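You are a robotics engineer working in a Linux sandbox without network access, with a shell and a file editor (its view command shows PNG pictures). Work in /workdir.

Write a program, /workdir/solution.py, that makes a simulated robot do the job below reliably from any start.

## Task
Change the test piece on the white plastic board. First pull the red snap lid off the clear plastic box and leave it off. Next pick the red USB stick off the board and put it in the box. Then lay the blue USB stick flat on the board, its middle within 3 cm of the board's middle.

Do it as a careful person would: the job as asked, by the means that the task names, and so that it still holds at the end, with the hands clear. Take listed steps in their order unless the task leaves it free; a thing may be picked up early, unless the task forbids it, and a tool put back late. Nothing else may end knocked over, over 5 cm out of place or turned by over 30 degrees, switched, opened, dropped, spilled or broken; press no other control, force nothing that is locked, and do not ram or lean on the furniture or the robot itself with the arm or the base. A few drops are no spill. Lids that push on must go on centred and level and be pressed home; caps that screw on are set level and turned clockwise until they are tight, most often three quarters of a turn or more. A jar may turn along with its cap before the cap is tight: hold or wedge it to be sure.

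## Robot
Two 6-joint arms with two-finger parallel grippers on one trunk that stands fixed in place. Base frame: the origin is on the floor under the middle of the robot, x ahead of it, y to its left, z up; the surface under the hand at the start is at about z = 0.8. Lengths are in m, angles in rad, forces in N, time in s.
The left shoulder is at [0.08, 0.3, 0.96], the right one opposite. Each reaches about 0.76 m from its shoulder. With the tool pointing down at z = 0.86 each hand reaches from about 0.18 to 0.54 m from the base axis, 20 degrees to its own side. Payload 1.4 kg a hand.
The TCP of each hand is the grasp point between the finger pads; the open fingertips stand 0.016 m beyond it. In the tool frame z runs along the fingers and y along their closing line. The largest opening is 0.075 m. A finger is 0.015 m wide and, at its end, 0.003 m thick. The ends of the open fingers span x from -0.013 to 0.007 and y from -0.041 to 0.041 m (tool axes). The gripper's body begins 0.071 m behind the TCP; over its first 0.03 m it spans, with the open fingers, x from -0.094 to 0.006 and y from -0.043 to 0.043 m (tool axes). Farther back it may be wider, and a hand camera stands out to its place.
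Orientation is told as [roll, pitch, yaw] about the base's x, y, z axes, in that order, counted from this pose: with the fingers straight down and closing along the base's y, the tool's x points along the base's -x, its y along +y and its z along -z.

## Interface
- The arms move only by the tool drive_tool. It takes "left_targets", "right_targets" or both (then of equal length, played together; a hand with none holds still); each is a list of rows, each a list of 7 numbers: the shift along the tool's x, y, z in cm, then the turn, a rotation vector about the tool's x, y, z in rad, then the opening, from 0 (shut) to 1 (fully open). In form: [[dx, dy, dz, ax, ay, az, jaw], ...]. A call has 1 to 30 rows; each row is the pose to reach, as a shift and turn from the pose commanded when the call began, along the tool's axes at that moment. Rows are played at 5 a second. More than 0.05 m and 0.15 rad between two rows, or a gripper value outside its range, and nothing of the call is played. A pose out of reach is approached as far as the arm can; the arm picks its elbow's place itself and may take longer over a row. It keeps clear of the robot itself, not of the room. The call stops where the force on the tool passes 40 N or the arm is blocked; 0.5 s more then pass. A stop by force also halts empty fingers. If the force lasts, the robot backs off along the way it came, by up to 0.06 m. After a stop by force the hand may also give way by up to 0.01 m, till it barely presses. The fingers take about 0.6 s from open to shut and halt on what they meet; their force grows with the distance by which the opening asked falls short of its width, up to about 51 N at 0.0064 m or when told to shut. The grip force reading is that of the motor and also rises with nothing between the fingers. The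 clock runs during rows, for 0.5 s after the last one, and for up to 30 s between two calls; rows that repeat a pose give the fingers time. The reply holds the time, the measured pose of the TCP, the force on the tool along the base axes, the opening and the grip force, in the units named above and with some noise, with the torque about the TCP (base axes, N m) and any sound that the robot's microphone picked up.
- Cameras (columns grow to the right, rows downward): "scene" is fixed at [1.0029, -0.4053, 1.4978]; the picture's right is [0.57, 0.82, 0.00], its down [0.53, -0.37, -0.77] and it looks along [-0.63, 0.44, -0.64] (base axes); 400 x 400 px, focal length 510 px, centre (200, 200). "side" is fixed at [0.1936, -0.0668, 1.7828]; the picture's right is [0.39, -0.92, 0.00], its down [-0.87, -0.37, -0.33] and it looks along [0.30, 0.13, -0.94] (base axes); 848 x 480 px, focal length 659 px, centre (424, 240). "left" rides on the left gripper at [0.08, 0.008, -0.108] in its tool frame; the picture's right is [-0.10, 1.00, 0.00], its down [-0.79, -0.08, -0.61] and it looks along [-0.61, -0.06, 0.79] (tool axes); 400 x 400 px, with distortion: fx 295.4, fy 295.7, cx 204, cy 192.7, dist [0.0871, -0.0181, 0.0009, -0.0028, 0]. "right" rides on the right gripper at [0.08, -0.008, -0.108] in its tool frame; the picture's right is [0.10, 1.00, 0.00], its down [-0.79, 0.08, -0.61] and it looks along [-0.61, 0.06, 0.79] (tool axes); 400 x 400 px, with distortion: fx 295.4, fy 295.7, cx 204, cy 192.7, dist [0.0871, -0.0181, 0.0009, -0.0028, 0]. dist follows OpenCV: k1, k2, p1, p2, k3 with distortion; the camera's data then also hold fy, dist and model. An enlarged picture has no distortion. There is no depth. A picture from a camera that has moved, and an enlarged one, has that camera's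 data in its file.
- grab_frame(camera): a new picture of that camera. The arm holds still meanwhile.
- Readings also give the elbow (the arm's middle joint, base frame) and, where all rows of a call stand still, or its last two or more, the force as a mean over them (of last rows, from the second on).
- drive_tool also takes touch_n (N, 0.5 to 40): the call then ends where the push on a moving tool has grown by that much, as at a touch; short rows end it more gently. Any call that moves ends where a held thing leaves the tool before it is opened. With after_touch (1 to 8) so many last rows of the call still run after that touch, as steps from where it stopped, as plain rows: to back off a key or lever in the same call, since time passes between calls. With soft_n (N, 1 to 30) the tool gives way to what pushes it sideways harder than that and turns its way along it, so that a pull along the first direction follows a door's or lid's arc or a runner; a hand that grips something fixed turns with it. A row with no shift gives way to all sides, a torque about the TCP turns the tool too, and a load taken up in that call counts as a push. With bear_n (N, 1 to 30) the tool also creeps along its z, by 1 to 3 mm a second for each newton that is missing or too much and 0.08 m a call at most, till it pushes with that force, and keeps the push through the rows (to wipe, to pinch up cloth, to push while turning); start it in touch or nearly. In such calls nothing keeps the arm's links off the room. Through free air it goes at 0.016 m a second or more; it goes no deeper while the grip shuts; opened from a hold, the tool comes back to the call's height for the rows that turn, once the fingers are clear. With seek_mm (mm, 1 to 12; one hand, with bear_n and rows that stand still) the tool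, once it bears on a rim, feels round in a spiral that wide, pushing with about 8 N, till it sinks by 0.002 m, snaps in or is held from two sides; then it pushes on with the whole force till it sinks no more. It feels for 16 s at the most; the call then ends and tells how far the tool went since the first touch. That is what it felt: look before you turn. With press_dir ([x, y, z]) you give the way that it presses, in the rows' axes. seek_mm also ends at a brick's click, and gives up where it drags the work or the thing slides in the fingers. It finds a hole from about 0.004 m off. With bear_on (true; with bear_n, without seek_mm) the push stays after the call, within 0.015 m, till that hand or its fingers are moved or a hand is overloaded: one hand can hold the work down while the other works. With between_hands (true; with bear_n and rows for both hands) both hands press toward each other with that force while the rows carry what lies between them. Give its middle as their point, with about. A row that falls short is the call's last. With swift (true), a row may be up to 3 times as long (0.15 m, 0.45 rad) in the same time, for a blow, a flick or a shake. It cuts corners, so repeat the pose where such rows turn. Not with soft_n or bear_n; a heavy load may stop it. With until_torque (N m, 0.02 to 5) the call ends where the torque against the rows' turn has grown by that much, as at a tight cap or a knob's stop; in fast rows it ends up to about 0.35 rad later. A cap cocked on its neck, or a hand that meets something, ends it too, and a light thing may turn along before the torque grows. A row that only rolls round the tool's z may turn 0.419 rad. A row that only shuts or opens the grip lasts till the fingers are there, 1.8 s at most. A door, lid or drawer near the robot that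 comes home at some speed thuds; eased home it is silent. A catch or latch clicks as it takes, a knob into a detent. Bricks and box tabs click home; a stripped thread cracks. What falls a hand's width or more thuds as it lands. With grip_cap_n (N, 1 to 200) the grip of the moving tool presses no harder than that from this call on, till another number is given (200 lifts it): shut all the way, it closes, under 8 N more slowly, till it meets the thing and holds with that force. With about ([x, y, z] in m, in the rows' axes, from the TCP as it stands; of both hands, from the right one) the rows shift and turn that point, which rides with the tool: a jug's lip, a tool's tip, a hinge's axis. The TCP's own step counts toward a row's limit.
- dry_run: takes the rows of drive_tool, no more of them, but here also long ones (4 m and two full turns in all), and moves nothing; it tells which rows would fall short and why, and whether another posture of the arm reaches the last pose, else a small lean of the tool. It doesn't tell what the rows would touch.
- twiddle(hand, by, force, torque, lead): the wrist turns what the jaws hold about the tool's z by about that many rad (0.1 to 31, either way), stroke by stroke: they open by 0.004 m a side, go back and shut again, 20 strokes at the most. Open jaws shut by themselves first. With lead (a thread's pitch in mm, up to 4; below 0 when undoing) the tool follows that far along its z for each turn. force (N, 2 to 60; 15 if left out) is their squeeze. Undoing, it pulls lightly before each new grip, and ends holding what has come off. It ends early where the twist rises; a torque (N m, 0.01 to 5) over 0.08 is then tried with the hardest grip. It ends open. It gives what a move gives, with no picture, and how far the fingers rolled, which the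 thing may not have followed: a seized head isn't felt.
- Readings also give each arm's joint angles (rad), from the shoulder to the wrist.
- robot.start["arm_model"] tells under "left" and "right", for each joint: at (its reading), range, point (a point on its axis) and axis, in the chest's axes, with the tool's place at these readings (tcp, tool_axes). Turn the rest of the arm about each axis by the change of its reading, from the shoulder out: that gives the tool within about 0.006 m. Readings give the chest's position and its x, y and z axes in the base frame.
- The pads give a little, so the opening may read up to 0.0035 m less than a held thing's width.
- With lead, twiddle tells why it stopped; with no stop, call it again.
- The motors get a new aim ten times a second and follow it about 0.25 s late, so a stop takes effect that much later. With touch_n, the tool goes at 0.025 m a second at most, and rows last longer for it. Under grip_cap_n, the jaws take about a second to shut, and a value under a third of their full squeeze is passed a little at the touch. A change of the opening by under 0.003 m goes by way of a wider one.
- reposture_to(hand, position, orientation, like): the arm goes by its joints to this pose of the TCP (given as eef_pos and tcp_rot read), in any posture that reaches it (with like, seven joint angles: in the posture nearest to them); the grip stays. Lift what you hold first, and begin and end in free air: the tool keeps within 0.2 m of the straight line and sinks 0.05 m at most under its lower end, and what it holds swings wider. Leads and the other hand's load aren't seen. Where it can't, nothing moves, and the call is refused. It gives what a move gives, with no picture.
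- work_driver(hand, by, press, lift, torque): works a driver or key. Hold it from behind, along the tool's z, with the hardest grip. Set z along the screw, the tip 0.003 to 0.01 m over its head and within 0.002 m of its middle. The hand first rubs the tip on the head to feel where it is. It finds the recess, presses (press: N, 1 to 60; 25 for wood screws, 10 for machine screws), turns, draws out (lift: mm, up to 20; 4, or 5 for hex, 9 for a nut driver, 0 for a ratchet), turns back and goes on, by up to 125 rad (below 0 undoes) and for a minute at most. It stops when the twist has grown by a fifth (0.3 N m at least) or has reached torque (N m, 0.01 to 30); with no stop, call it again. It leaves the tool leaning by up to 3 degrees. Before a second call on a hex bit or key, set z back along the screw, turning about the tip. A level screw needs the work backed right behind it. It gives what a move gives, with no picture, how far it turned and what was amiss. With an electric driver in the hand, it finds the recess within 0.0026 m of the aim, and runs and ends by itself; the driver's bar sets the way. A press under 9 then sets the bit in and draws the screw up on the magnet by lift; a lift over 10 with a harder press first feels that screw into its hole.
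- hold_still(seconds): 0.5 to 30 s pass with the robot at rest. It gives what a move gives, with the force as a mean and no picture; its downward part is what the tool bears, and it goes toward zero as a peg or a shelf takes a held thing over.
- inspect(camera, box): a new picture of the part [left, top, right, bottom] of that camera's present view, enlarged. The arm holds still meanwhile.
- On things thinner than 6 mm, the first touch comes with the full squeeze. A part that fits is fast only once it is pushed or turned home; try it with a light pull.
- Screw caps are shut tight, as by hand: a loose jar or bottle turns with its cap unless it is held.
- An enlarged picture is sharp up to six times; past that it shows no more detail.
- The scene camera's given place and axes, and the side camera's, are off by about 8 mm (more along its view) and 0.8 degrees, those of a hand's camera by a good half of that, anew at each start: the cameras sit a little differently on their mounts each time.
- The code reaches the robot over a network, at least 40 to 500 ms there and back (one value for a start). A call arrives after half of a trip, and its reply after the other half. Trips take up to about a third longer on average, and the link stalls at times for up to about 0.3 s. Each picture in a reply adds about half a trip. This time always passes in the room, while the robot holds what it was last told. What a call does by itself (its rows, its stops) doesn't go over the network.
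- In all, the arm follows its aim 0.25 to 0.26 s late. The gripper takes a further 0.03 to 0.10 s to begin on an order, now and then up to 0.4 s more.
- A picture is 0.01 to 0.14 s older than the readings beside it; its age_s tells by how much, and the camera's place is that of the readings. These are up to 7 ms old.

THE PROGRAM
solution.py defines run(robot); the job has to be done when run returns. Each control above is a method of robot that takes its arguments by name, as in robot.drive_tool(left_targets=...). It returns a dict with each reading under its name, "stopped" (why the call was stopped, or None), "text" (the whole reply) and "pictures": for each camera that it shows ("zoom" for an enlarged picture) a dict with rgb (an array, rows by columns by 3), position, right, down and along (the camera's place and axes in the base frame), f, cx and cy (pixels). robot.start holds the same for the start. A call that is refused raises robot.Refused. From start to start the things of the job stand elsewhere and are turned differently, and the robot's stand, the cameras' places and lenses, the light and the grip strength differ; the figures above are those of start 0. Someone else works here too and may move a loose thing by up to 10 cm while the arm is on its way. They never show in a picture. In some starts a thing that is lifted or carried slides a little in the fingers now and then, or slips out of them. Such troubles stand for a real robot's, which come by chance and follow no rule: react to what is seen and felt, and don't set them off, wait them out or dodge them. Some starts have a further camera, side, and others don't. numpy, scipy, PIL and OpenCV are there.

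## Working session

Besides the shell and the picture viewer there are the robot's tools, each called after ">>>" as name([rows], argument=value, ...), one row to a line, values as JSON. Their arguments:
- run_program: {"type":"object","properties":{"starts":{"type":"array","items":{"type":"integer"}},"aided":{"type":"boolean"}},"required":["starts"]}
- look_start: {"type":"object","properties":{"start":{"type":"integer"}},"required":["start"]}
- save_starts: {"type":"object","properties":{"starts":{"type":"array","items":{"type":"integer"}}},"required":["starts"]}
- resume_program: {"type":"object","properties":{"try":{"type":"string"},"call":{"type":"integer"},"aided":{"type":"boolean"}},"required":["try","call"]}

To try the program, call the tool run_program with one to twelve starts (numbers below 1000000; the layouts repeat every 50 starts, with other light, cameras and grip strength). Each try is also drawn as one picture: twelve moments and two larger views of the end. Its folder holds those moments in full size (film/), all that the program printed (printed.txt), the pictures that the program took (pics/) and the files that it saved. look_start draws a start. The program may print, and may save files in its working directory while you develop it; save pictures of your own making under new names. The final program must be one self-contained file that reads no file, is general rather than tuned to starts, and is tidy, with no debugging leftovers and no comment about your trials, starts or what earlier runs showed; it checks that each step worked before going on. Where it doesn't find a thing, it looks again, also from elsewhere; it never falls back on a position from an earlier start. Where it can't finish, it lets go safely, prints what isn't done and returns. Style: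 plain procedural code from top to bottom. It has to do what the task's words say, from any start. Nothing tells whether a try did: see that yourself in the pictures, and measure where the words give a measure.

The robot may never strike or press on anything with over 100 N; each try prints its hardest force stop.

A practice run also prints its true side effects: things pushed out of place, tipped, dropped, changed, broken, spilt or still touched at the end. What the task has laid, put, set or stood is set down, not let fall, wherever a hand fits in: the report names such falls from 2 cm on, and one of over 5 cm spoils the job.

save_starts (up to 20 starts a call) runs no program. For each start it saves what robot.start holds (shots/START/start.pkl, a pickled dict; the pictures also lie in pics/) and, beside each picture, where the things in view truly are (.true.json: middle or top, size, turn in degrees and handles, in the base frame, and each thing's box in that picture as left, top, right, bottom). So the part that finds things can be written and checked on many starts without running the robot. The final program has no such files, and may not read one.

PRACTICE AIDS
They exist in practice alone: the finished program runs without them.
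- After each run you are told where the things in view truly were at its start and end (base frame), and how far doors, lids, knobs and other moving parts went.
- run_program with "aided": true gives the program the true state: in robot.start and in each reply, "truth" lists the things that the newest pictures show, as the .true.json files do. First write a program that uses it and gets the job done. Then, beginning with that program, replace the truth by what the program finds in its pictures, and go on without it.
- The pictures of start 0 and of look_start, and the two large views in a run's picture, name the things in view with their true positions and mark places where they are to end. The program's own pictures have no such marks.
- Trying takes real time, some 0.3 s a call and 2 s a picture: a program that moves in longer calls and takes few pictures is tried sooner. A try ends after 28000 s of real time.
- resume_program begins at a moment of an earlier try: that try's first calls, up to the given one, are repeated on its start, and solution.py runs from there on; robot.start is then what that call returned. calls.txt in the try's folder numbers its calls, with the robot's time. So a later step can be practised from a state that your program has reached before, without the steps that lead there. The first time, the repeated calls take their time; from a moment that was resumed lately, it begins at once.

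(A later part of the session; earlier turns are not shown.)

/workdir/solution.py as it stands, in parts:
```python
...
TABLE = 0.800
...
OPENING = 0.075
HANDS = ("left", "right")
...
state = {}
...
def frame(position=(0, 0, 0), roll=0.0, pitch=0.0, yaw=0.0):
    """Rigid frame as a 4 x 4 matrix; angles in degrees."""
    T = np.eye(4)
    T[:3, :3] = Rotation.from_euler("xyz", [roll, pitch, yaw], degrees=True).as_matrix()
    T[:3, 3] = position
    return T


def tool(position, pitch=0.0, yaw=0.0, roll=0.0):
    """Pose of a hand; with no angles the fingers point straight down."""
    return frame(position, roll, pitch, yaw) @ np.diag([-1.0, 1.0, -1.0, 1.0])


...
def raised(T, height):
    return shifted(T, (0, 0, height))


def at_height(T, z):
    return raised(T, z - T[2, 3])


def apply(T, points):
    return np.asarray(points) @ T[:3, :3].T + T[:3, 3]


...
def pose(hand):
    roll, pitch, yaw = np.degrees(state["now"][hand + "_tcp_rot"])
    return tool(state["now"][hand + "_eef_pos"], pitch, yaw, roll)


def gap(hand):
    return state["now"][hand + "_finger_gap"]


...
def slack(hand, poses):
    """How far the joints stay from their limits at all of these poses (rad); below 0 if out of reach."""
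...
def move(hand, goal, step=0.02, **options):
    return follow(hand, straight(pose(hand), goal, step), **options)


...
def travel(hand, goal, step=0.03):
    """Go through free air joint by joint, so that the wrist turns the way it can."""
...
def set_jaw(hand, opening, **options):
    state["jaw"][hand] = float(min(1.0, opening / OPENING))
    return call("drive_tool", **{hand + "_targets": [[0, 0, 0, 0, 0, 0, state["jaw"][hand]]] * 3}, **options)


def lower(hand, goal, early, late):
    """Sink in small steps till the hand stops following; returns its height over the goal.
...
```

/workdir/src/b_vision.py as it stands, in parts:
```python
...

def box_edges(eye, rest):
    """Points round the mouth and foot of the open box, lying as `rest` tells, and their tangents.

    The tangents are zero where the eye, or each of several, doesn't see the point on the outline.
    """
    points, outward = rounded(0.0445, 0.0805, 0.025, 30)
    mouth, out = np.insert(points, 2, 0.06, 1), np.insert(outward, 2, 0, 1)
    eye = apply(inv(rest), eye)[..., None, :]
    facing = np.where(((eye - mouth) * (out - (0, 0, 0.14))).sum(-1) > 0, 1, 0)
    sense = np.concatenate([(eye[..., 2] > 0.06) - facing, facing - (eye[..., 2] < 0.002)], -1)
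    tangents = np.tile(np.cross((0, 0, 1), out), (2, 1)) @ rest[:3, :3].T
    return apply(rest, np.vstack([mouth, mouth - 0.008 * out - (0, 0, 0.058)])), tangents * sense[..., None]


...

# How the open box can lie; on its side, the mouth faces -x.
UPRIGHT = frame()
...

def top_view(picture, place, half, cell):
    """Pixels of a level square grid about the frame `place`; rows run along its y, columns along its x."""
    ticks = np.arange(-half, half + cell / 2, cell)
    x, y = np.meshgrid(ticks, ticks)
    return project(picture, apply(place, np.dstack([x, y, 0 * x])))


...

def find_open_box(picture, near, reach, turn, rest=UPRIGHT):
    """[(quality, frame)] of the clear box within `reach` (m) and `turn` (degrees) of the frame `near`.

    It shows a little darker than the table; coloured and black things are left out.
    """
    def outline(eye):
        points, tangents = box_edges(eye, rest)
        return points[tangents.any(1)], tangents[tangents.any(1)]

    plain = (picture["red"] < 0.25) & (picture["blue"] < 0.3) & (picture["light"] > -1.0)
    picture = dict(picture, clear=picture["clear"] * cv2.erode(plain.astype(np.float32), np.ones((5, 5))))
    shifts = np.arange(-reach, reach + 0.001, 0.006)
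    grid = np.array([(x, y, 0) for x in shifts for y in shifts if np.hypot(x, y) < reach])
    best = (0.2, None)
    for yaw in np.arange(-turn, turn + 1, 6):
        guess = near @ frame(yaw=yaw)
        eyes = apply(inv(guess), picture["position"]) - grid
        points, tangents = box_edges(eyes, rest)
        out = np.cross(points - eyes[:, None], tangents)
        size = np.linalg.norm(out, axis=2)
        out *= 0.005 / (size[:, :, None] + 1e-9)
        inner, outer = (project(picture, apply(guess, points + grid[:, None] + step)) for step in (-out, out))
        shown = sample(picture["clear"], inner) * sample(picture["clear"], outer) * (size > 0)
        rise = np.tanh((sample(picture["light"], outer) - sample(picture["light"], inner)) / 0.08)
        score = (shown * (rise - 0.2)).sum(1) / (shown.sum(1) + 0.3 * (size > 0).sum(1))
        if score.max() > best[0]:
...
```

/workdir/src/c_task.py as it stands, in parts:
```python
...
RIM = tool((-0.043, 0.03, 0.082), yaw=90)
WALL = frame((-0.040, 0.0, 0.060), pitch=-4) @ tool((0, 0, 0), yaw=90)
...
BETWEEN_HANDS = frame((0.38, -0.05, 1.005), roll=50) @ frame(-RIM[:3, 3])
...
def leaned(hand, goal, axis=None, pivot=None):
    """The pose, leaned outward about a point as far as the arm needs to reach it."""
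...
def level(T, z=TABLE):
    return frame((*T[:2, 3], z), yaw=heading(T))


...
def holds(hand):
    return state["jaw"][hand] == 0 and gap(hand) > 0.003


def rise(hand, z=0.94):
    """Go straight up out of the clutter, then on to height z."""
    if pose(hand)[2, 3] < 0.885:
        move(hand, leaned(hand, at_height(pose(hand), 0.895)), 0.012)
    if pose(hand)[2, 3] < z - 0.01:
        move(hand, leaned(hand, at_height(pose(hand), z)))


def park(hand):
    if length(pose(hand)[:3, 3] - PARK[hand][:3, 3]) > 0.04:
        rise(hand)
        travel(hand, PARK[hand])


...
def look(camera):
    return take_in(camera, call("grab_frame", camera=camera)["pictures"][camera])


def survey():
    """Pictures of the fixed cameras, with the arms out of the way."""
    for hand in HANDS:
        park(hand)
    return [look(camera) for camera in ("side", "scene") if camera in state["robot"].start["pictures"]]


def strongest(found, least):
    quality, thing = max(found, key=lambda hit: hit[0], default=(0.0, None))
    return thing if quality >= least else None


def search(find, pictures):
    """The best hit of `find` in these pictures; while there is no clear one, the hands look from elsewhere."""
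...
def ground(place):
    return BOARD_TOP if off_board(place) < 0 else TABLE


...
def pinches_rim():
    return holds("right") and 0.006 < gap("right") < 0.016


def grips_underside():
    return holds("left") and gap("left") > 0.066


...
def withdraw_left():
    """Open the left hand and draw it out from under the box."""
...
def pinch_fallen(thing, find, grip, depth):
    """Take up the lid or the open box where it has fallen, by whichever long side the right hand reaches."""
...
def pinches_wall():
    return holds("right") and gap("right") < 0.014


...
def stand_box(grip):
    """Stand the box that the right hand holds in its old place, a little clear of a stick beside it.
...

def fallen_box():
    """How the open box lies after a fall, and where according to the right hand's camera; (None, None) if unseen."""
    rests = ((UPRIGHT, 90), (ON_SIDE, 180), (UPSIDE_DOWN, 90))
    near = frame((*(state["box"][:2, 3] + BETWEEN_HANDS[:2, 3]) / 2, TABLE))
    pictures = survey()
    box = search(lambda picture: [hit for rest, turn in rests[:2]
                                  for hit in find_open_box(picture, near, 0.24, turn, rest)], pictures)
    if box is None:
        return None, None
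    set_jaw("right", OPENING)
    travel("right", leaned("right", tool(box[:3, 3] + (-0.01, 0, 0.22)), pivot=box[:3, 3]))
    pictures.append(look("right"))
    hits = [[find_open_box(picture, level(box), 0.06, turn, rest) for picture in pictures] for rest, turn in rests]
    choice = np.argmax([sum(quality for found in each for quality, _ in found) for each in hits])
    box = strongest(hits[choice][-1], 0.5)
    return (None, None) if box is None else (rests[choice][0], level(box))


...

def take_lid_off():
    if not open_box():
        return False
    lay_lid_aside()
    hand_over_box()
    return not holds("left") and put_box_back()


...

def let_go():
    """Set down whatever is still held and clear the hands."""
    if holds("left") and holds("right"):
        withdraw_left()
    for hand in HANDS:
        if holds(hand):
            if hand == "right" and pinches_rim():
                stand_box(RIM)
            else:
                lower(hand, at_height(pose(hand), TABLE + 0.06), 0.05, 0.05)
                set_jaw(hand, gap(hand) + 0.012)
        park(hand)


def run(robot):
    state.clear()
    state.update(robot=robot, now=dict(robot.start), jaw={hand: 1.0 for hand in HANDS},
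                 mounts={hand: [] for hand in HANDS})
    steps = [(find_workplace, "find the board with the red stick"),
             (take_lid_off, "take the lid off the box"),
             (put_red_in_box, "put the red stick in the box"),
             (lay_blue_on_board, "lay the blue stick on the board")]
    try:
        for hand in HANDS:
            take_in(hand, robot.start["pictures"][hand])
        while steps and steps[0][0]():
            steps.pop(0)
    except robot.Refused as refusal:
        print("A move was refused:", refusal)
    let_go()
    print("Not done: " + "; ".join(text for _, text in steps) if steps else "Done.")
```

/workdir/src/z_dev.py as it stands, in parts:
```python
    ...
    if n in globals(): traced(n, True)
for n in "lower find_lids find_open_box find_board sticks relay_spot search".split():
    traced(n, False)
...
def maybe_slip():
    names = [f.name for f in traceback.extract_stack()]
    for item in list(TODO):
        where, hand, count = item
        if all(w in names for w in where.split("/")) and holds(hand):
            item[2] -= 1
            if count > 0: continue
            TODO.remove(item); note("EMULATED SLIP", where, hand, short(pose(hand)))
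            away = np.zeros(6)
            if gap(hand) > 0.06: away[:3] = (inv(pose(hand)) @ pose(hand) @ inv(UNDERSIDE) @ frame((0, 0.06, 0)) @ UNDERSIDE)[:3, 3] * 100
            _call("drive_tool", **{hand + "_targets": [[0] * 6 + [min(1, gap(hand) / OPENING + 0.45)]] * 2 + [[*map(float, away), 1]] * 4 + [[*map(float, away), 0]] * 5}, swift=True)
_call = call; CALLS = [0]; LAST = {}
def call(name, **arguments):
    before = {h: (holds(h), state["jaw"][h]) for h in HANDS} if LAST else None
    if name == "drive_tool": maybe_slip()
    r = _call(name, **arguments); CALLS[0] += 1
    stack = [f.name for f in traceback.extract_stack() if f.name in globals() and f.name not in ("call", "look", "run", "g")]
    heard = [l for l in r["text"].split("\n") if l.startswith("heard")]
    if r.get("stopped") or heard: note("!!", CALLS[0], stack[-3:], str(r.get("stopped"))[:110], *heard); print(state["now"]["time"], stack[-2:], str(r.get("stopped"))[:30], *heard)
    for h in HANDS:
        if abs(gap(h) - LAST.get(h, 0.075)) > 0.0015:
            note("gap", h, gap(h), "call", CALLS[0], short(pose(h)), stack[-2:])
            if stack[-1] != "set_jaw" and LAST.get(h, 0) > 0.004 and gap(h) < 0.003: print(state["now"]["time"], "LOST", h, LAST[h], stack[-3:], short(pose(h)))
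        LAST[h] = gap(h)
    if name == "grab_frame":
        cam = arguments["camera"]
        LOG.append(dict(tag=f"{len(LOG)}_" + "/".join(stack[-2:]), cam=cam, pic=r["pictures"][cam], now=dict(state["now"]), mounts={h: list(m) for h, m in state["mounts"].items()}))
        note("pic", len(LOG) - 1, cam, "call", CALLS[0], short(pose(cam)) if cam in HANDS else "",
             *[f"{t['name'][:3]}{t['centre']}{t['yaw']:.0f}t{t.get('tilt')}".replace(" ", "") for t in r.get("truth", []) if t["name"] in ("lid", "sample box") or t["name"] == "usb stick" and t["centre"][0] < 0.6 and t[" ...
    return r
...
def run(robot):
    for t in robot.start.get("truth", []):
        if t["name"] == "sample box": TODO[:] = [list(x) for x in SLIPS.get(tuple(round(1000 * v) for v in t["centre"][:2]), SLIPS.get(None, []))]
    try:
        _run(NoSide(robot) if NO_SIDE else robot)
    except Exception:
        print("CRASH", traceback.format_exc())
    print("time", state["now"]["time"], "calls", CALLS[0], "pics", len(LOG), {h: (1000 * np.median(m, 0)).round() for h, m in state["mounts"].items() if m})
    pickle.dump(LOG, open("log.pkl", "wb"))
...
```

```bash
cd /workdir && for r in 113 120; do echo == $r; awk '$1>=68' runs/023_start$r/trace.txt | grep -v "search\|sticks pic" | sed 's/  */ /g; s/usb[^ ]* //g' | cut -c1-150 | head -42; done; echo == 118;  awk '$1>=140' runs/023_start118/trace.txt | grep -v "search\|sticks pic" | sed 's/  */ /g; s/usb[^ ]* //g; s/find_open_box pic <[^>]*>/fob/' | cut -c1-150 | head -36; python - <<'E'
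import cv2,numpy as np
ims=[cv2.imread(f'runs/023_start{r}/film.png')[:600] for r in (113,120)]
cv2.imwrite('v/a.png',np.vstack(ims))
E
```

```text
== 113
 69.2 gap left 0.0718 call 50 <0.425 0.007 0.943 h-88 t81> ['grip_underside', 'set_jaw']
 69.2 >pull_lid
 70.8 !! 52 ['take_lid_off', 'open_box', 'pull_lid'] None heard: pop
 71.8 pull_lid = True
 71.8 >lay_lid_aside
 76.8 >set_down right <0.370 -0.397 0.839 h0 t0> 0.050
 83.0 EMULATED SLIP lay_lid_aside/lower left <0.426 0.014 0.934 h-88 t81>
 86.8 gap left 0.0733 call 60 <0.421 0.061 0.961 h-90 t81> ['lower', 'follow']
 90.9 lower right <0.370 -0.397 0.839 h0 t0> 0.008 0.030 = -0.003
 92.3 gap right 0.0499 call 66 <0.371 -0.398 0.836 h-163 t1> ['set_down', 'set_jaw']
 97.6 set_down = True
 101.8 >hand_over_box
 113.0 gap right 0.0 call 78 <0.385 -0.050 0.985 h67 t48> ['hand_over_box', 'set_jaw']
 114.6 gap right 0.0499 call 79 <0.385 -0.050 0.985 h67 t48> ['hand_over_box', 'set_jaw']
 122.3 gap right 0.0 call 84 <0.385 -0.044 0.979 h67 t48> ['hand_over_box', 'set_jaw']
 123.9 gap right 0.0495 call 85 <0.385 -0.044 0.979 h67 t48> ['hand_over_box', 'set_jaw']
 131.8 gap right 0.0 call 90 <0.388 -0.041 0.974 h66 t48> ['hand_over_box', 'set_jaw']
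 131.8 take_lid_off = False
 131.8 >let_go
 142.3 !! 101 ['let_go', 'lower', 'follow'] stopped in row 1 (left hand): the arm was blocked; the commanded pose is now the measured one
 143.1 lower left <0.428 0.008 0.860 h-84 t84> 0.050 0.050 = 0.092
 144.3 gap left 0.0749 call 103 <0.425 0.013 0.954 h-87 t89> ['let_go', 'set_jaw']
== 120
 70.6 pic 14 left call 47 <0.399 0.027 0.963 h-89 t80> sam[0.416,-0.033,0.942]-91t50 lid[0.419,-0.055,0.961]-91t50
 70.6 underside [ 1.2 6.9 -0.8 1.3 0.6 0.1] q=0.86
 72.1 pic 15 left call 49 <0.399 0.022 0.958 h-89 t81> sam[0.416,-0.034,0.942]-91t50 lid[0.419,-0.056,0.961]-91t50
 72.1 underside [0.2 4. 1.7 1.9 0.6 0.5] q=0.82
 73.7 pic 16 left call 51 <0.399 0.019 0.953 h-89 t83> sam[0.416,-0.034,0.942]-91t50 lid[0.42,-0.056,0.961]-91t50
 73.7 underside [-0.2 -0.6 0.7 0.5 0.8 -0.1] q=0.93
 75.7 gap left 0.0717 call 52 <0.399 0.019 0.952 h-89 t83> ['grip_underside', 'set_jaw']
 75.7 >pull_lid
 77.4 !! 54 ['take_lid_off', 'open_box', 'pull_lid'] None heard: pop
 78.4 pull_lid = True
 78.4 >lay_lid_aside
 78.4 EMULATED SLIP lay_lid_aside/travel right <0.380 -0.081 1.031 h89 t50>
 86.4 gap right 0.0 call 56 <0.395 -0.313 0.938 h-3 t2> ['travel', 'follow']
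 86.4 >set_down right <0.390 -0.317 0.839 h0 t0> 0.050
 87.8 gap right 0.0503 call 57 <0.395 -0.313 0.937 h6 t2> ['set_down', 'set_jaw']
 89.6 set_down = False
 89.6 >hand_over_box
 90.9 EMULATED SLIP hand_over_box left <0.399 0.028 0.941 h-89 t83>
 97.1 gap left 0.0738 call 60 <0.397 0.072 0.974 h-90 t82> ['travel', 'follow']
 103.9 gap right 0.0 call 64 <0.386 -0.045 0.958 h82 t50> ['hand_over_box', 'set_jaw']
 105.5 gap right 0.0496 call 65 <0.386 -0.045 0.956 h82 t50> ['hand_over_box', 'set_jaw']
 113.5 gap right 0.0 call 70 <0.386 -0.040 0.953 h81 t50> ['hand_over_box', 'set_jaw']
 115.1 gap right 0.0496 call 71 <0.385 -0.039 0.953 h81 t50> ['hand_over_box', 'set_jaw']
 124.2 gap right 0.0 call 77 <0.384 -0.035 0.946 h83 t50> ['hand_over_box', 'set_jaw']
 124.2 take_lid_off = False
 124.2 >let_go
 148.2 !! 102 ['let_go', 'lower', 'follow'] stopped in row 1 (left hand): the force on the tool passed its limit at 40 N (the readings are from after 
 149.1 lower left <0.396 0.072 0.860 h-90 t82> 0.050 0.050 = 0.081
 150.3 gap left 0.0751 call 104 <0.390 0.071 0.940 h-83 t90> ['let_go', 'set_jaw']
== 118
 149.9 gap right 0.0067 call 78 <0.384 -0.046 0.953 h82 t50> ['hand_over_box', 'set_jaw']
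 149.9 >withdraw_left
 151.6 gap left 0.0751 call 79 <0.420 0.034 0.949 h-83 t78> ['withdraw_left', 'set_jaw']
 151.6 EMULATED SLIP hand_over_box/withdraw_left right <0.384 -0.046 0.953 h82 t50>
 158.7 gap right 0.0 call 80 <0.384 -0.046 0.951 h82 t49> ['move', 'follow']
 166.9 >put_box_back
 166.9 >fallen_box
 172.7 pic 16 side call 84 sam[0.423,0.0,0.889]-82t81 lid[0.412,-0.547,0.813]-108t3
 172.7 pic 17 scene call 85 sam[0.423,0.0,0.889]-82t81 lid[0.412,-0.547,0.813]-108t3
 172.7 fob 0.240 90 <0.000 0.000 0.000 h0 t0> = [[0.503 <0.411 -0.054 0.800 h9 t0>]]
 172.7 fob 0.240 180 <0.030 0.000 0.036 h0 t81> = [[0.487 <0.378 -0.075 0.800 h-7 t0>]]
 172.7 fob 0.240 90 <0.000 0.000 0.000 h0 t0> = [[0.544 <0.363 -0.080 0.800 h-49 t0>]]
 172.7 fob 0.240 180 <0.030 0.000 0.036 h0 t81> = [[0.638 <0.232 -0.068 0.800 h30 t0>]]
 201.5 pic 18 left call 87 <0.303 0.180 1.028 h-63 t3> sam[0.423,0.0,0.889]-82t81 lid[0.412,-0.547,0.813]-108t3
 201.5 fob 0.240 90 <0.000 0.000 0.000 h0 t0> = [[0.726 <0.447 -0.065 0.806 h38 t8>]]
 201.5 fob 0.240 180 <0.030 0.000 0.036 h0 t81> = [[0.869 <0.463 -0.096 0.802 h-141 t3>]]
 222.2 gap right 0.0747 call 89 <0.271 -0.549 0.987 h-2 t5> ['fallen_box', 'set_jaw']
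 227.5 pic 19 right call 91 <0.414 -0.120 1.018 h56 t12> sam[0.423,0.0,0.889]-82t81 usb[0.333,-0.317,0.804]-90t0
 227.5 fob 0.060 90 <0.000 0.000 0.000 h0 t0> = [[0.507 <0.407 -0.053 0.800 h-176 t0>]]
 227.5 fob 0.060 90 <0.000 0.000 0.000 h0 t0> = [[0.449 <0.429 -0.081 0.800 h-157 t0>]]
 227.5 fob 0.060 90 <0.000 0.000 0.000 h0 t0> = []
 227.5 fob 0.060 180 <0.030 0.000 0.036 h0 t81> = [[0.450 <0.504 -0.113 0.800 h120 t0>]]
 227.5 fob 0.060 180 <0.030 0.000 0.036 h0 t81> = [[0.403 <0.449 -0.037 0.800 h-77 t0>]]
 227.5 fob 0.060 180 <0.030 0.000 0.036 h0 t81> = [[0.360 <0.404 -0.087 0.797 h7 t1>]]
 227.5 fob 0.060 90 <0.000 0.000 0.061 h0 t0> = [[0.389 <0.417 -0.062 0.800 h178 t0>]]
 227.5 fob 0.060 90 <0.000 0.000 0.061 h0 t0> = [[0.421 <0.452 -0.049 0.800 h-82 t0>]]
 227.5 fob 0.060 90 <0.000 0.000 0.061 h0 t0> = [[0.305 <0.408 -0.069 0.785 h174 t2>]]
 227.5 fallen_box = [None None]
 227.5 >fallen_box
 236.6 pic 20 side call 93 sam[0.423,0.0,0.889]-82t81 lid[0.412,-0.547,0.813]-108t3
 236.6 pic 21 scene call 94 sam[0.423,0.0,0.889]-82t81 lid[0.412,-0.547,0.813]-108t3
 236.6 fob 0.240 90 <0.000 0.000 0.000 h0 t0> = [[0.537 <0.409 -0.053 0.800 h6 t0>]]
 236.6 fob 0.240 180 <0.030 0.000 0.036 h0 t81> = [[0.430 <0.377 -0.076 0.800 h-7 t0>]]
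 236.6 fob 0.240 90 <0.000 0.000 0.000 h0 t0> = [[0.549 <0.364 -0.080 0.800 h-50 t0>]]
 236.6 fob 0.240 180 <0.030 0.000 0.036 h0 t81> = [[0.627 <0.232 -0.068 0.800 h30 t0>]]
 263.3 pic 22 left call 96 <0.300 0.178 1.031 h-73 t3> sam[0.423,0.0,0.889]-82t81 lid[0.412,-0.547,0.813]-108t3
```

View /workdir/v/a.png

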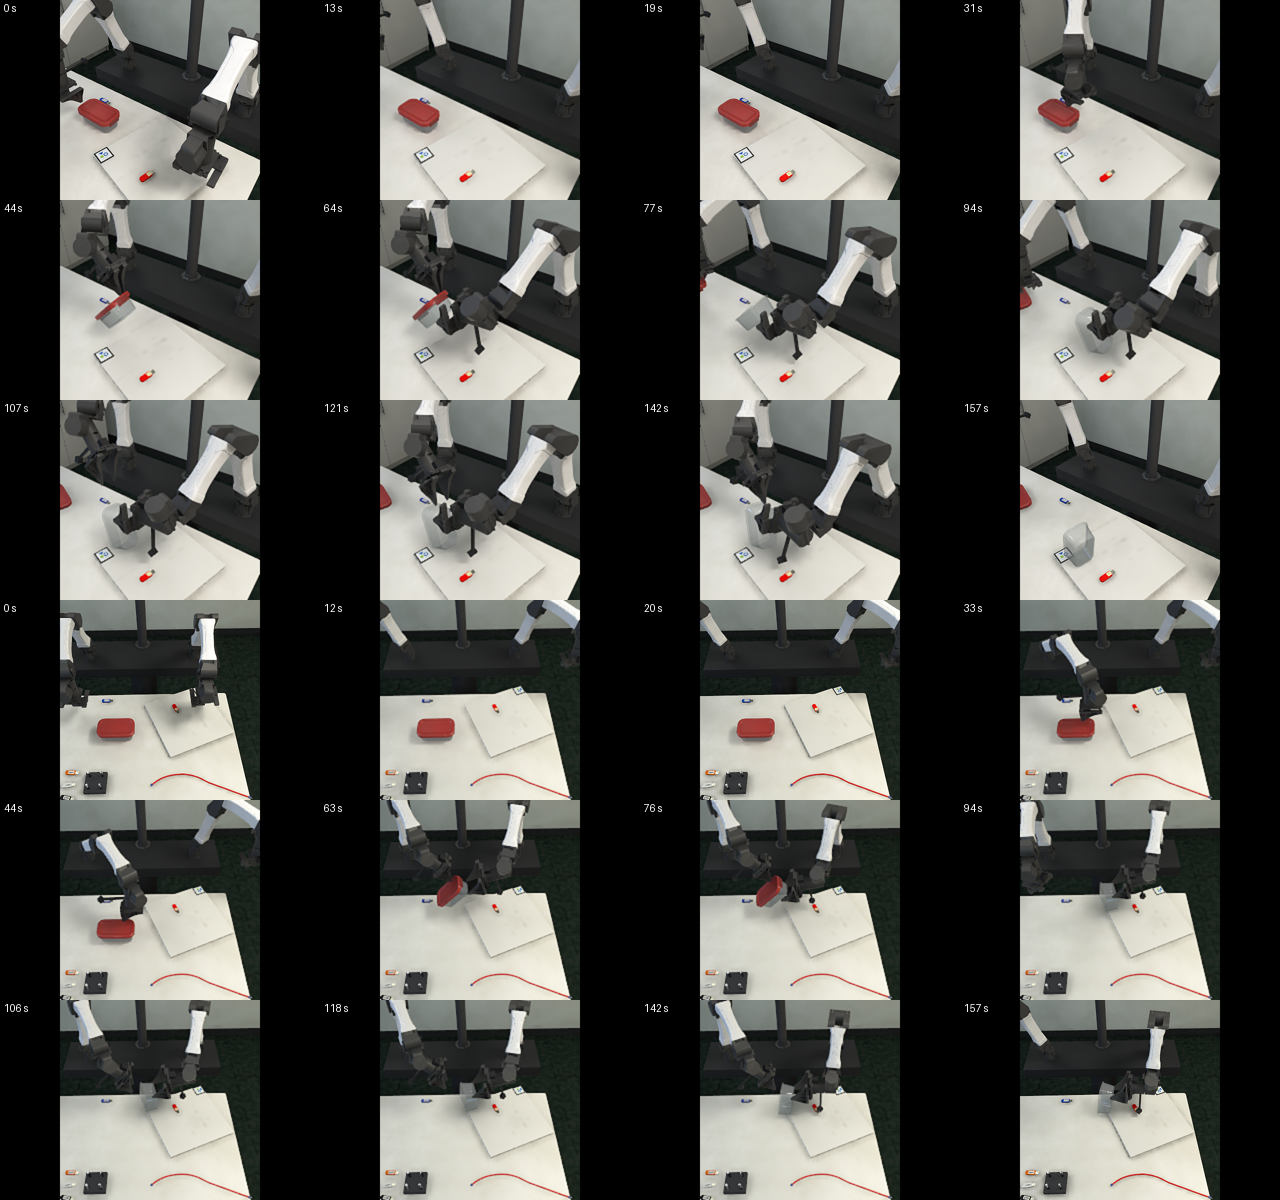

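```bash
cd /workdir && python - <<'E'
def rep(a,b):
    global s
    assert s.count(a)==1,(s.count(a),a)
    s=s.replace(a,b)
def between(a,b,new):
    global s
    i=s.index(a); j=s.index(b,i)
    s=s[:i]+new+s[j:]
p='src/b_vision.py'; s=open(p).read()
between('# How the open box can lie','def top_view','''# The ways the open box can lie. On its side or end, the mouth faces -x.
RESTS = {"upright": frame(),
         "side": frame((0.024, 0, 0), pitch=-81) @ frame((0.036, 0, 0)),
         "end": frame((0.018, 0, 0), pitch=-81) @ frame((0.072, 0, 0), yaw=90),
         "upside down": frame((0, 0, 0.061), pitch=180)}


''')
rep('rest=UPRIGHT','rest="upright"')
s=s.replace('box_edges(eye, rest)\n        return','box_edges(eye, RESTS[rest])\n        return').replace('box_edges(eyes, rest)','box_edges(eyes, RESTS[rest])')
open(p,'w').write(s)

p='src/c_task.py'; s=open(p).read()
between('def fallen_box():','def take_lid_off():','''def fallen_boxes(picture, near, reach):
    """(quality, (way of lying, frame)) of the open box for each way that it can lie."""
    return [(quality, (rest, level(T, ground(T)))) for rest in RESTS
            for quality, T in find_open_box(picture, near, reach, 180 if rest in ("side", "end") else 90, rest)]


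def fallen_box():
    """How the open box lies after a fall, and where according to the right hand's camera; (None, None) if unseen."""
    near = frame((*(state["box"][:2, 3] + BETWEEN_HANDS[:2, 3]) / 2, TABLE))
    pictures = survey()
    hit = search(lambda picture: fallen_boxes(picture, near, 0.22), pictures)
    if hit is None:
        return None, None
    box = hit[1]
    set_jaw("right", OPENING)
    travel("right", leaned("right", tool(box[:3, 3] + (-0.01, 0, 0.25)), pivot=box[:3, 3]))
    close = fallen_boxes(look("right"), box, 0.06)
    found = close + [hit for picture in pictures for hit in fallen_boxes(picture, box, 0.06)]
    return strongest([(sum(quality for quality, other in found if other[0] == hit[0]), hit)
                      for certainty, hit in close if certainty > 0.5], 0) or (None, None)


def tip_upright(box, height):
    """Push the box that lies on its side or end over by its upper rim, with the fingers shut."""
    way = apply(box, [(-0.07, 0, height + 0.045), (-0.07, 0, height - 0.012), (0.06, 0, height + 0.006)])
    paths = [[leaned("right", tool(point, -22, yaw)) for point in way] for yaw in (0, 30, -30, 60)]
    over, behind, beyond = max(paths, key=lambda path: slack("right", path))
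    set_jaw("right", 0)
    travel("right", over)
    if lower("right", behind, 0.03, 0.0) < 0.01:
        move("right", beyond, 0.015)
    rise("right", pose("right")[2, 3] + 0.04)
    set_jaw("right", 0.04)


def put_box_back():
    """Stand the open box in its place; if it falls, turn it upright and fetch it. Tells whether it stands upright."""
    rest = None
    for _ in range(6):
        if not pinches_wall():
            rest, box = fallen_box()
            if rest in ("side", "end"):
                tip_upright(box, 0.089 if rest == "side" else 0.155)
            elif rest == "upright":
                state["box"] = box
                pinch_fallen(box, lambda picture, near: find_open_box(picture, level(near), 0.12, 30), WALL, 0.004)
        if pinches_wall() and stand_box(WALL):
            return search(boxes, survey()) is not None
    return rest == "upright"


''')
between('def let_go():','def run(robot):','''def let_go():
    """Set down whatever is still held and clear the hands."""
    if grips_underside():
        if not holds("right"):
            move("left", raised(pose("left"), -0.025), 0.006)
        withdraw_left()
    for hand in HANDS:
        if hand == "right" and pinches_rim():
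            stand_box(RIM)
        elif holds(hand):
            lower(hand, at_height(pose(hand), TABLE + 0.06), 0.05, 0.05)
            set_jaw(hand, gap(hand) + 0.012)
        park(hand)


''')
open(p,'w').write(s)

p='src/z_dev.py'; s=open(p).read()
rep('''            _call("drive_tool", **{hand + "_targets": [[0] * 6 + [min(1, gap(hand) / OPENING + 0.45)]] * 2 + [[*map(float, away), 1]] * 4 + [[*map(float, away), 0]] * 5}, swift=True)
''','''            _call("drive_tool", **{hand + "_targets": [[0] * 6 + [min(1, gap(hand) / OPENING + 0.45)]] * 1 + [[*map(float, away), 1]] * 6 + [[*map(float, away), 0]] * 5}, swift=True)
            return dict(stopped="emulated", text="")
''')
rep('''if name == "drive_tool": maybe_slip()
    r = _call(name, **arguments); CALLS''','''r = (name == "drive_tool" and maybe_slip()) or _call(name, **arguments); CALLS''')
rep('frame((0, 0.06, 0))','frame((0, 0.11, 0))')
rep('"lower find_lids find_open_box find_board','"lower find_lids fallen_boxes find_open_box find_board')
s+='''def resumed(home, board, mounts, first, jaws=(1.0, 1.0)):
    global find_workplace, take_lid_off
    def setup():
        state.update(home=home, box=home, board=board, mounts={h: [np.array(m) / 1000] * 5 for h, m in zip(HANDS, mounts)}, jaw=dict(zip(HANDS, jaws)))
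        state["table"] = []
        return True
    find_workplace, take_lid_off = setup, first
'''
rep('''    for t in robot.start.get("truth", []):''','''    if "left" not in robot.start["pictures"] or "side" not in robot.start["pictures"]:
        robot.start["pictures"] = {c: robot.grab_frame(camera=c)["pictures"][c] for c in ("left", "right", "scene", "side")}
    if "arm_model" not in robot.start: robot.start["arm_model"] = pickle.load(open("/workdir/shots/0/start.pkl", "rb"))["arm_model"]
    for t in robot.start.get("truth", []):''')
open(p,'w').write(s)
E
./mk.sh; cat >> solution.py <<'E'
resumed(frame((0.513,-0.079,0.8),yaw=3), frame((0.415,0.223,0.813),yaw=-1), ((11,8,1),(5,0,-6)), put_box_back)
E
sed -n 74,78p runs/020_start105/calls.txt
```

```text
74 117.9 s drive_tool
75 121.7 s drive_tool
76 121.9 s grab_frame
77 122.4 s grab_frame
78 130.5 s grab_frame
```

>>> resume_program(try="020_start105", call=75, aided=true)

```text
start 105: the program ran to its end; ended at 474 s after 170 calls; force stops 0; side effects: none; picture: runs/024_start105/film.png
truly, at the start (base frame, m): sample box middle [0.5, -0.105, 0.83], turned -90.0 degrees; usb stick middle [0.339, 0.202, 0.817], turned 178.0 degrees; usb stick middle [0.384, -0.138, 0.804], turned -90.0 degrees; white plastic board middle [0.41, 0.23, 0.806], turned 178.0 degrees; camera target plate middle [0.278, 0.372, 0.813], turned 177.0 degrees; lid middle [0.5, -0.105, 0.859], turned -90.0 degrees; usb stick middle [0.69, -0.285, 0.804], turned -94.0 degrees; usb stick middle [0.695, -0.39, 0.804], turned -87.0 degrees; dowel pin middle [0.714, -0.211, 0.829], turned -90.0 degrees; dowel pin middle [0.714, -0.159, 0.829], turned -90.0 degrees; usb stick middle [0.745, -0.29,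 0.804], turned -85.0 degrees; red test lead middle [0.745, 0.244, 0.803]; pin stand middle [0.74, -0.185, 0.809], turned -90.0 degrees; usb stick middle [0.75, -0.385, 0.804], turned -96.0 degrees; dowel pin middle [0.766, -0.211, 0.829], turned -90.0 degrees; dowel pin middle [0.766, -0.159, 0.829], turned -90.0 degrees
truly, at the end (base frame, m): sample box middle [0.531, -0.04, 0.83], turned -81.0 degrees; usb stick middle [0.538, -0.059, 0.808], turned 98.0 degrees; usb stick middle [0.421, 0.228, 0.817], turned -95.0 degrees; white plastic board middle [0.41, 0.23, 0.806], turned 178.0 degrees; camera target plate middle [0.278, 0.372, 0.813], turned 177.0 degrees; lid middle [0.364, -0.313, 0.813], turned -115.0 degrees
Done.
time 472.7 calls 166 pics 30 {'left': array([11.,  8.,  1.]), 'right': array([ 5.,  0., -6.])}
```

```bash
cd /workdir && ls && cat mk.sh && wc -l src/*.py && cat src/a_motion.py
```

```text
dl.py
dv.py
e.py
kin.py
lay.py
lib.py
m2.py
mk.sh
ml.py
mont.py
o1.txt
o2.txt
pics
reach.py
runs
shots
show.py
solution.py
src
src_v1
src_v2
start0
stats.py
t.py
t2.py
t_cov.py
t_gen.py
t_gen2.py
t_gen3.py
t_r2.py
t_r3.py
t_reach.py
t_rest.py
t_us.py
tr.sh
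v
#!/bin/bash
# mk.sh [final|noside]
cd /workdir/src
cat a_motion.py b_vision.py c_task.py > ../solution.py
[ "$1" != final ] && cat z_dev.py >> ../solution.py
[ "$1" = noside ] && echo "NO_SIDE = True" >> ../solution.py
cd /tmp && python -c "import ast;ast.parse(open('/workdir/solution.py').read())"
  228 src/a_motion.py
  378 src/b_vision.py
  709 src/c_task.py
  202 src/x_aided.py
   95 src/z_dev.py
 1612 total
import cv2
import numpy as np
from scipy.optimize import least_squares
from scipy.spatial.transform import Rotation

TABLE = 0.800
BOARD_TOP = 0.813
OPENING = 0.075
HANDS = ("left", "right")
SIDE = {"left": 1.0, "right": -1.0}

state = {}


# ---------------------------------------------------------------- frames

def frame(position=(0, 0, 0), roll=0.0, pitch=0.0, yaw=0.0):
    """Rigid frame as a 4 x 4 matrix; angles in degrees."""
    T = np.eye(4)
    T[:3, :3] = Rotation.from_euler("xyz", [roll, pitch, yaw], degrees=True).as_matrix()
    T[:3, 3] = position
    return T


def tool(position, pitch=0.0, yaw=0.0, roll=0.0):
    """Pose of a hand; with no angles the fingers point straight down."""
    return frame(position, roll, pitch, yaw) @ np.diag([-1.0, 1.0, -1.0, 1.0])


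def shifted(T, offset):
    return frame(offset) @ T


def raised(T, height):
    return shifted(T, (0, 0, height))


def at_height(T, z):
    return raised(T, z - T[2, 3])


def apply(T, points):
    return np.asarray(points) @ T[:3, :3].T + T[:3, 3]


def inv(T):
    return np.linalg.inv(T)


def turn_matrix(vector):
    return cv2.Rodrigues(np.asarray(vector, float))[0]


def turn_vector(R):
    return Rotation.from_matrix(R).as_rotvec()


def heading(T):
    """Turn of a frame about the vertical, in degrees."""
    return np.degrees(np.arctan2(T[1, 0] - T[0, 1], T[0, 0] + T[1, 1]))


def length(vector):
    return float(np.linalg.norm(vector))


# ---------------------------------------------------------------- the arms

def call(name, **arguments):
    reply = getattr(state["robot"], name)(**arguments)
    state["now"].update({key: value for key, value in reply.items() if key != "pictures"})
    return reply


def pose(hand):
    roll, pitch, yaw = np.degrees(state["now"][hand + "_tcp_rot"])
    return tool(state["now"][hand + "_eef_pos"], pitch, yaw, roll)


def gap(hand):
    return state["now"][hand + "_finger_gap"]


def joints(hand):
    return np.array(state["now"][hand + "_joint angles"], float)


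def forward(hand, angles):
    """Tool pose at these joint angles, and its Jacobian."""
    model = state["robot"].start["arm_model"][hand]
    R = np.array(state["now"]["chest axes"], float).T
    t = np.array(state["now"]["chest position"], float)
    axes, points = [], []
    for axis, point, at, angle in zip(model["axis"], model["point"], model["at"], angles):
        axes.append(R @ axis)
        points.append(R @ point + t)
        R = R @ turn_matrix(np.multiply(axis, angle - at))
        t = points[-1] - R @ point
    T = np.eye(4)
    T[:3, :3] = R @ np.array(model["tool_axes"]).T
    T[:3, 3] = R @ model["tcp"] + t
    return T, np.vstack([np.cross(axes, T[:3, 3] - np.array(points)).T, np.array(axes).T])


def solve(hand, goal):
    """Joint angles for a pose and their least distance from a limit; (None, -1) if out of reach."""
    model = state["robot"].start["arm_model"][hand]
    low, high = np.array(model["range"], float).T
    free = high > low
    towards = goal[:3, 3] - np.array(state["now"]["chest position"]) - model["point"][0]
    swing = np.arctan2(towards[1], towards[0])
    roll = (swing - np.arctan2(-goal[0, 1], goal[1, 1]) + np.pi) % (2 * np.pi) - np.pi
    angles = np.clip([swing, 0.5, 0.0, 1.5, 0.9, 1.57, roll], low, high)
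    weight = np.array([1, 1, 1, 0.2, 0.2, 0.2])
    for _ in range(40):
        T, J = forward(hand, angles)
        miss = weight * np.r_[goal[:3, 3] - T[:3, 3], turn_vector(goal[:3, :3] @ T[:3, :3].T)]
        if length(miss) < 3e-4:
            return angles, float(np.minimum(angles - low, high - angles)[free].min())
        J = J * weight[:, None]
        step = J.T @ np.linalg.solve(J @ J.T + 1e-4 * np.eye(6), miss)
        angles = np.clip(angles + step / max(1.0, np.abs(step).max() / 0.4), low, high)
    return None, -1.0


def slack(hand, poses):
    """How far the joints stay from their limits at all of these poses (rad); below 0 if out of reach."""
    least = np.inf
    for goal in poses:
        least = min(least, solve(hand, goal)[1])
        if least < 0:
            break
    return least


def rows(hand, path):
    here = inv(pose(hand))
    steps = [here @ goal for goal in path]
    return [[*map(float, 100 * s[:3, 3]), *map(float, turn_vector(s[:3, :3])), state["jaw"][hand]] for s in steps]


def straight(start, goal, step):
    """Poses along a straight line, easing in and out."""
    turn = turn_vector(start[:3, :3].T @ goal[:3, :3])
    shift = goal[:3, 3] - start[:3, 3]
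    path = []
    for share in eased(max(length(shift) / step, length(turn) / min(0.11, 5 * step))):
        T = shifted(start, share * shift)
        T[:3, :3] = start[:3, :3] @ turn_matrix(share * turn)
        path.append(T)
    return path


def eased(count):
    """Shares of a way, in steps of at most 1 / count, the first and last ones shorter."""
    steps = np.ones(max(1, int(np.ceil(count))))
    if len(steps) > 2:
        steps = np.r_[0.4, steps, 0.6, 0.25]
    return np.cumsum(steps) / steps.sum()


def follow(hand, path, **options):
    """Play a path; returns why it was stopped, or None."""
    while path:
        part, path = path[:28], path[28:]
        stopped = call("drive_tool", **{hand + "_targets": rows(hand, part)}, **options)["stopped"]
        if stopped:
            return stopped
        if path:
            path = straight(pose(hand), path[0], 0.03) + path[1:]
    return None


def move(hand, goal, step=0.02, **options):
    return follow(hand, straight(pose(hand), goal, step), **options)


def settle(hand, goal, within=0.002, step=0.015):
    """Go straight to a pose and correct what the soft joints leave over."""
    for _ in range(3):
        error = inv(pose(hand)) @ goal
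        if length(error[:3, 3]) < within and length(turn_vector(error[:3, :3])) < 0.03:
            break
        move(hand, goal, step)


def travel(hand, goal, step=0.03):
    """Go through free air joint by joint, so that the wrist turns the way it can."""
    end = solve(hand, goal)[0]
    if end is None:
        return move(hand, goal, step)
    begin = joints(hand)
    way = [forward(hand, begin + share * (end - begin))[0] for share in np.linspace(0, 1, 9)]
    longest = max(max(length(b[:3, 3] - a[:3, 3]) / step,
                      length(turn_vector(a[:3, :3].T @ b[:3, :3])) / min(0.11, 5 * step))
                  for a, b in zip(way, way[1:]))
    here = pose(hand)
    path = []
    for share in eased(8 * longest):
        T = forward(hand, begin + share * (end - begin))[0]
        T = shifted(T, (1 - share) * (here[:3, 3] - way[0][:3, 3]))
        path.append(at_height(T, max(T[2, 3], min(here[2, 3], goal[2, 3]))))
    return follow(hand, path)


def set_jaw(hand, opening, **options):
    state["jaw"][hand] = float(min(1.0, opening / OPENING))
    return call("drive_tool", **{hand + "_targets": [[0, 0, 0, 0, 0, 0, state["jaw"][hand]]] * 3}, **options)


def lower(hand, goal, early, late):
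    """Sink in small steps till the hand stops following; returns its height over the goal.

    The joints' friction hides a light touch in the force reading, so the touch is told
    from the motion. It is expected from `early` over the goal to `late` under it.
    """
    if pose(hand)[2, 3] > goal[2, 3] + early + 0.008:
        move(hand, raised(goal, early + 0.006), 0.006)
    heights = [pose(hand)[2, 3] - goal[2, 3]]
    while heights[-1] > -late and len(heights) < 25:
        drift = 0.4 * (goal[:2, 3] - pose(hand)[:2, 3])
        stopped = follow(hand, [shifted(pose(hand), (*drift, -0.004))])
        heights.append(pose(hand)[2, 3] - goal[2, 3])
        steps = 2 if heights[-1] < early else 4
        if stopped or len(heights) > steps and heights[-1 - steps] - heights[-1] < 0.0025:
            follow(hand, [raised(pose(hand), 0.002 * steps)])
            break
    return heights[-1]
```

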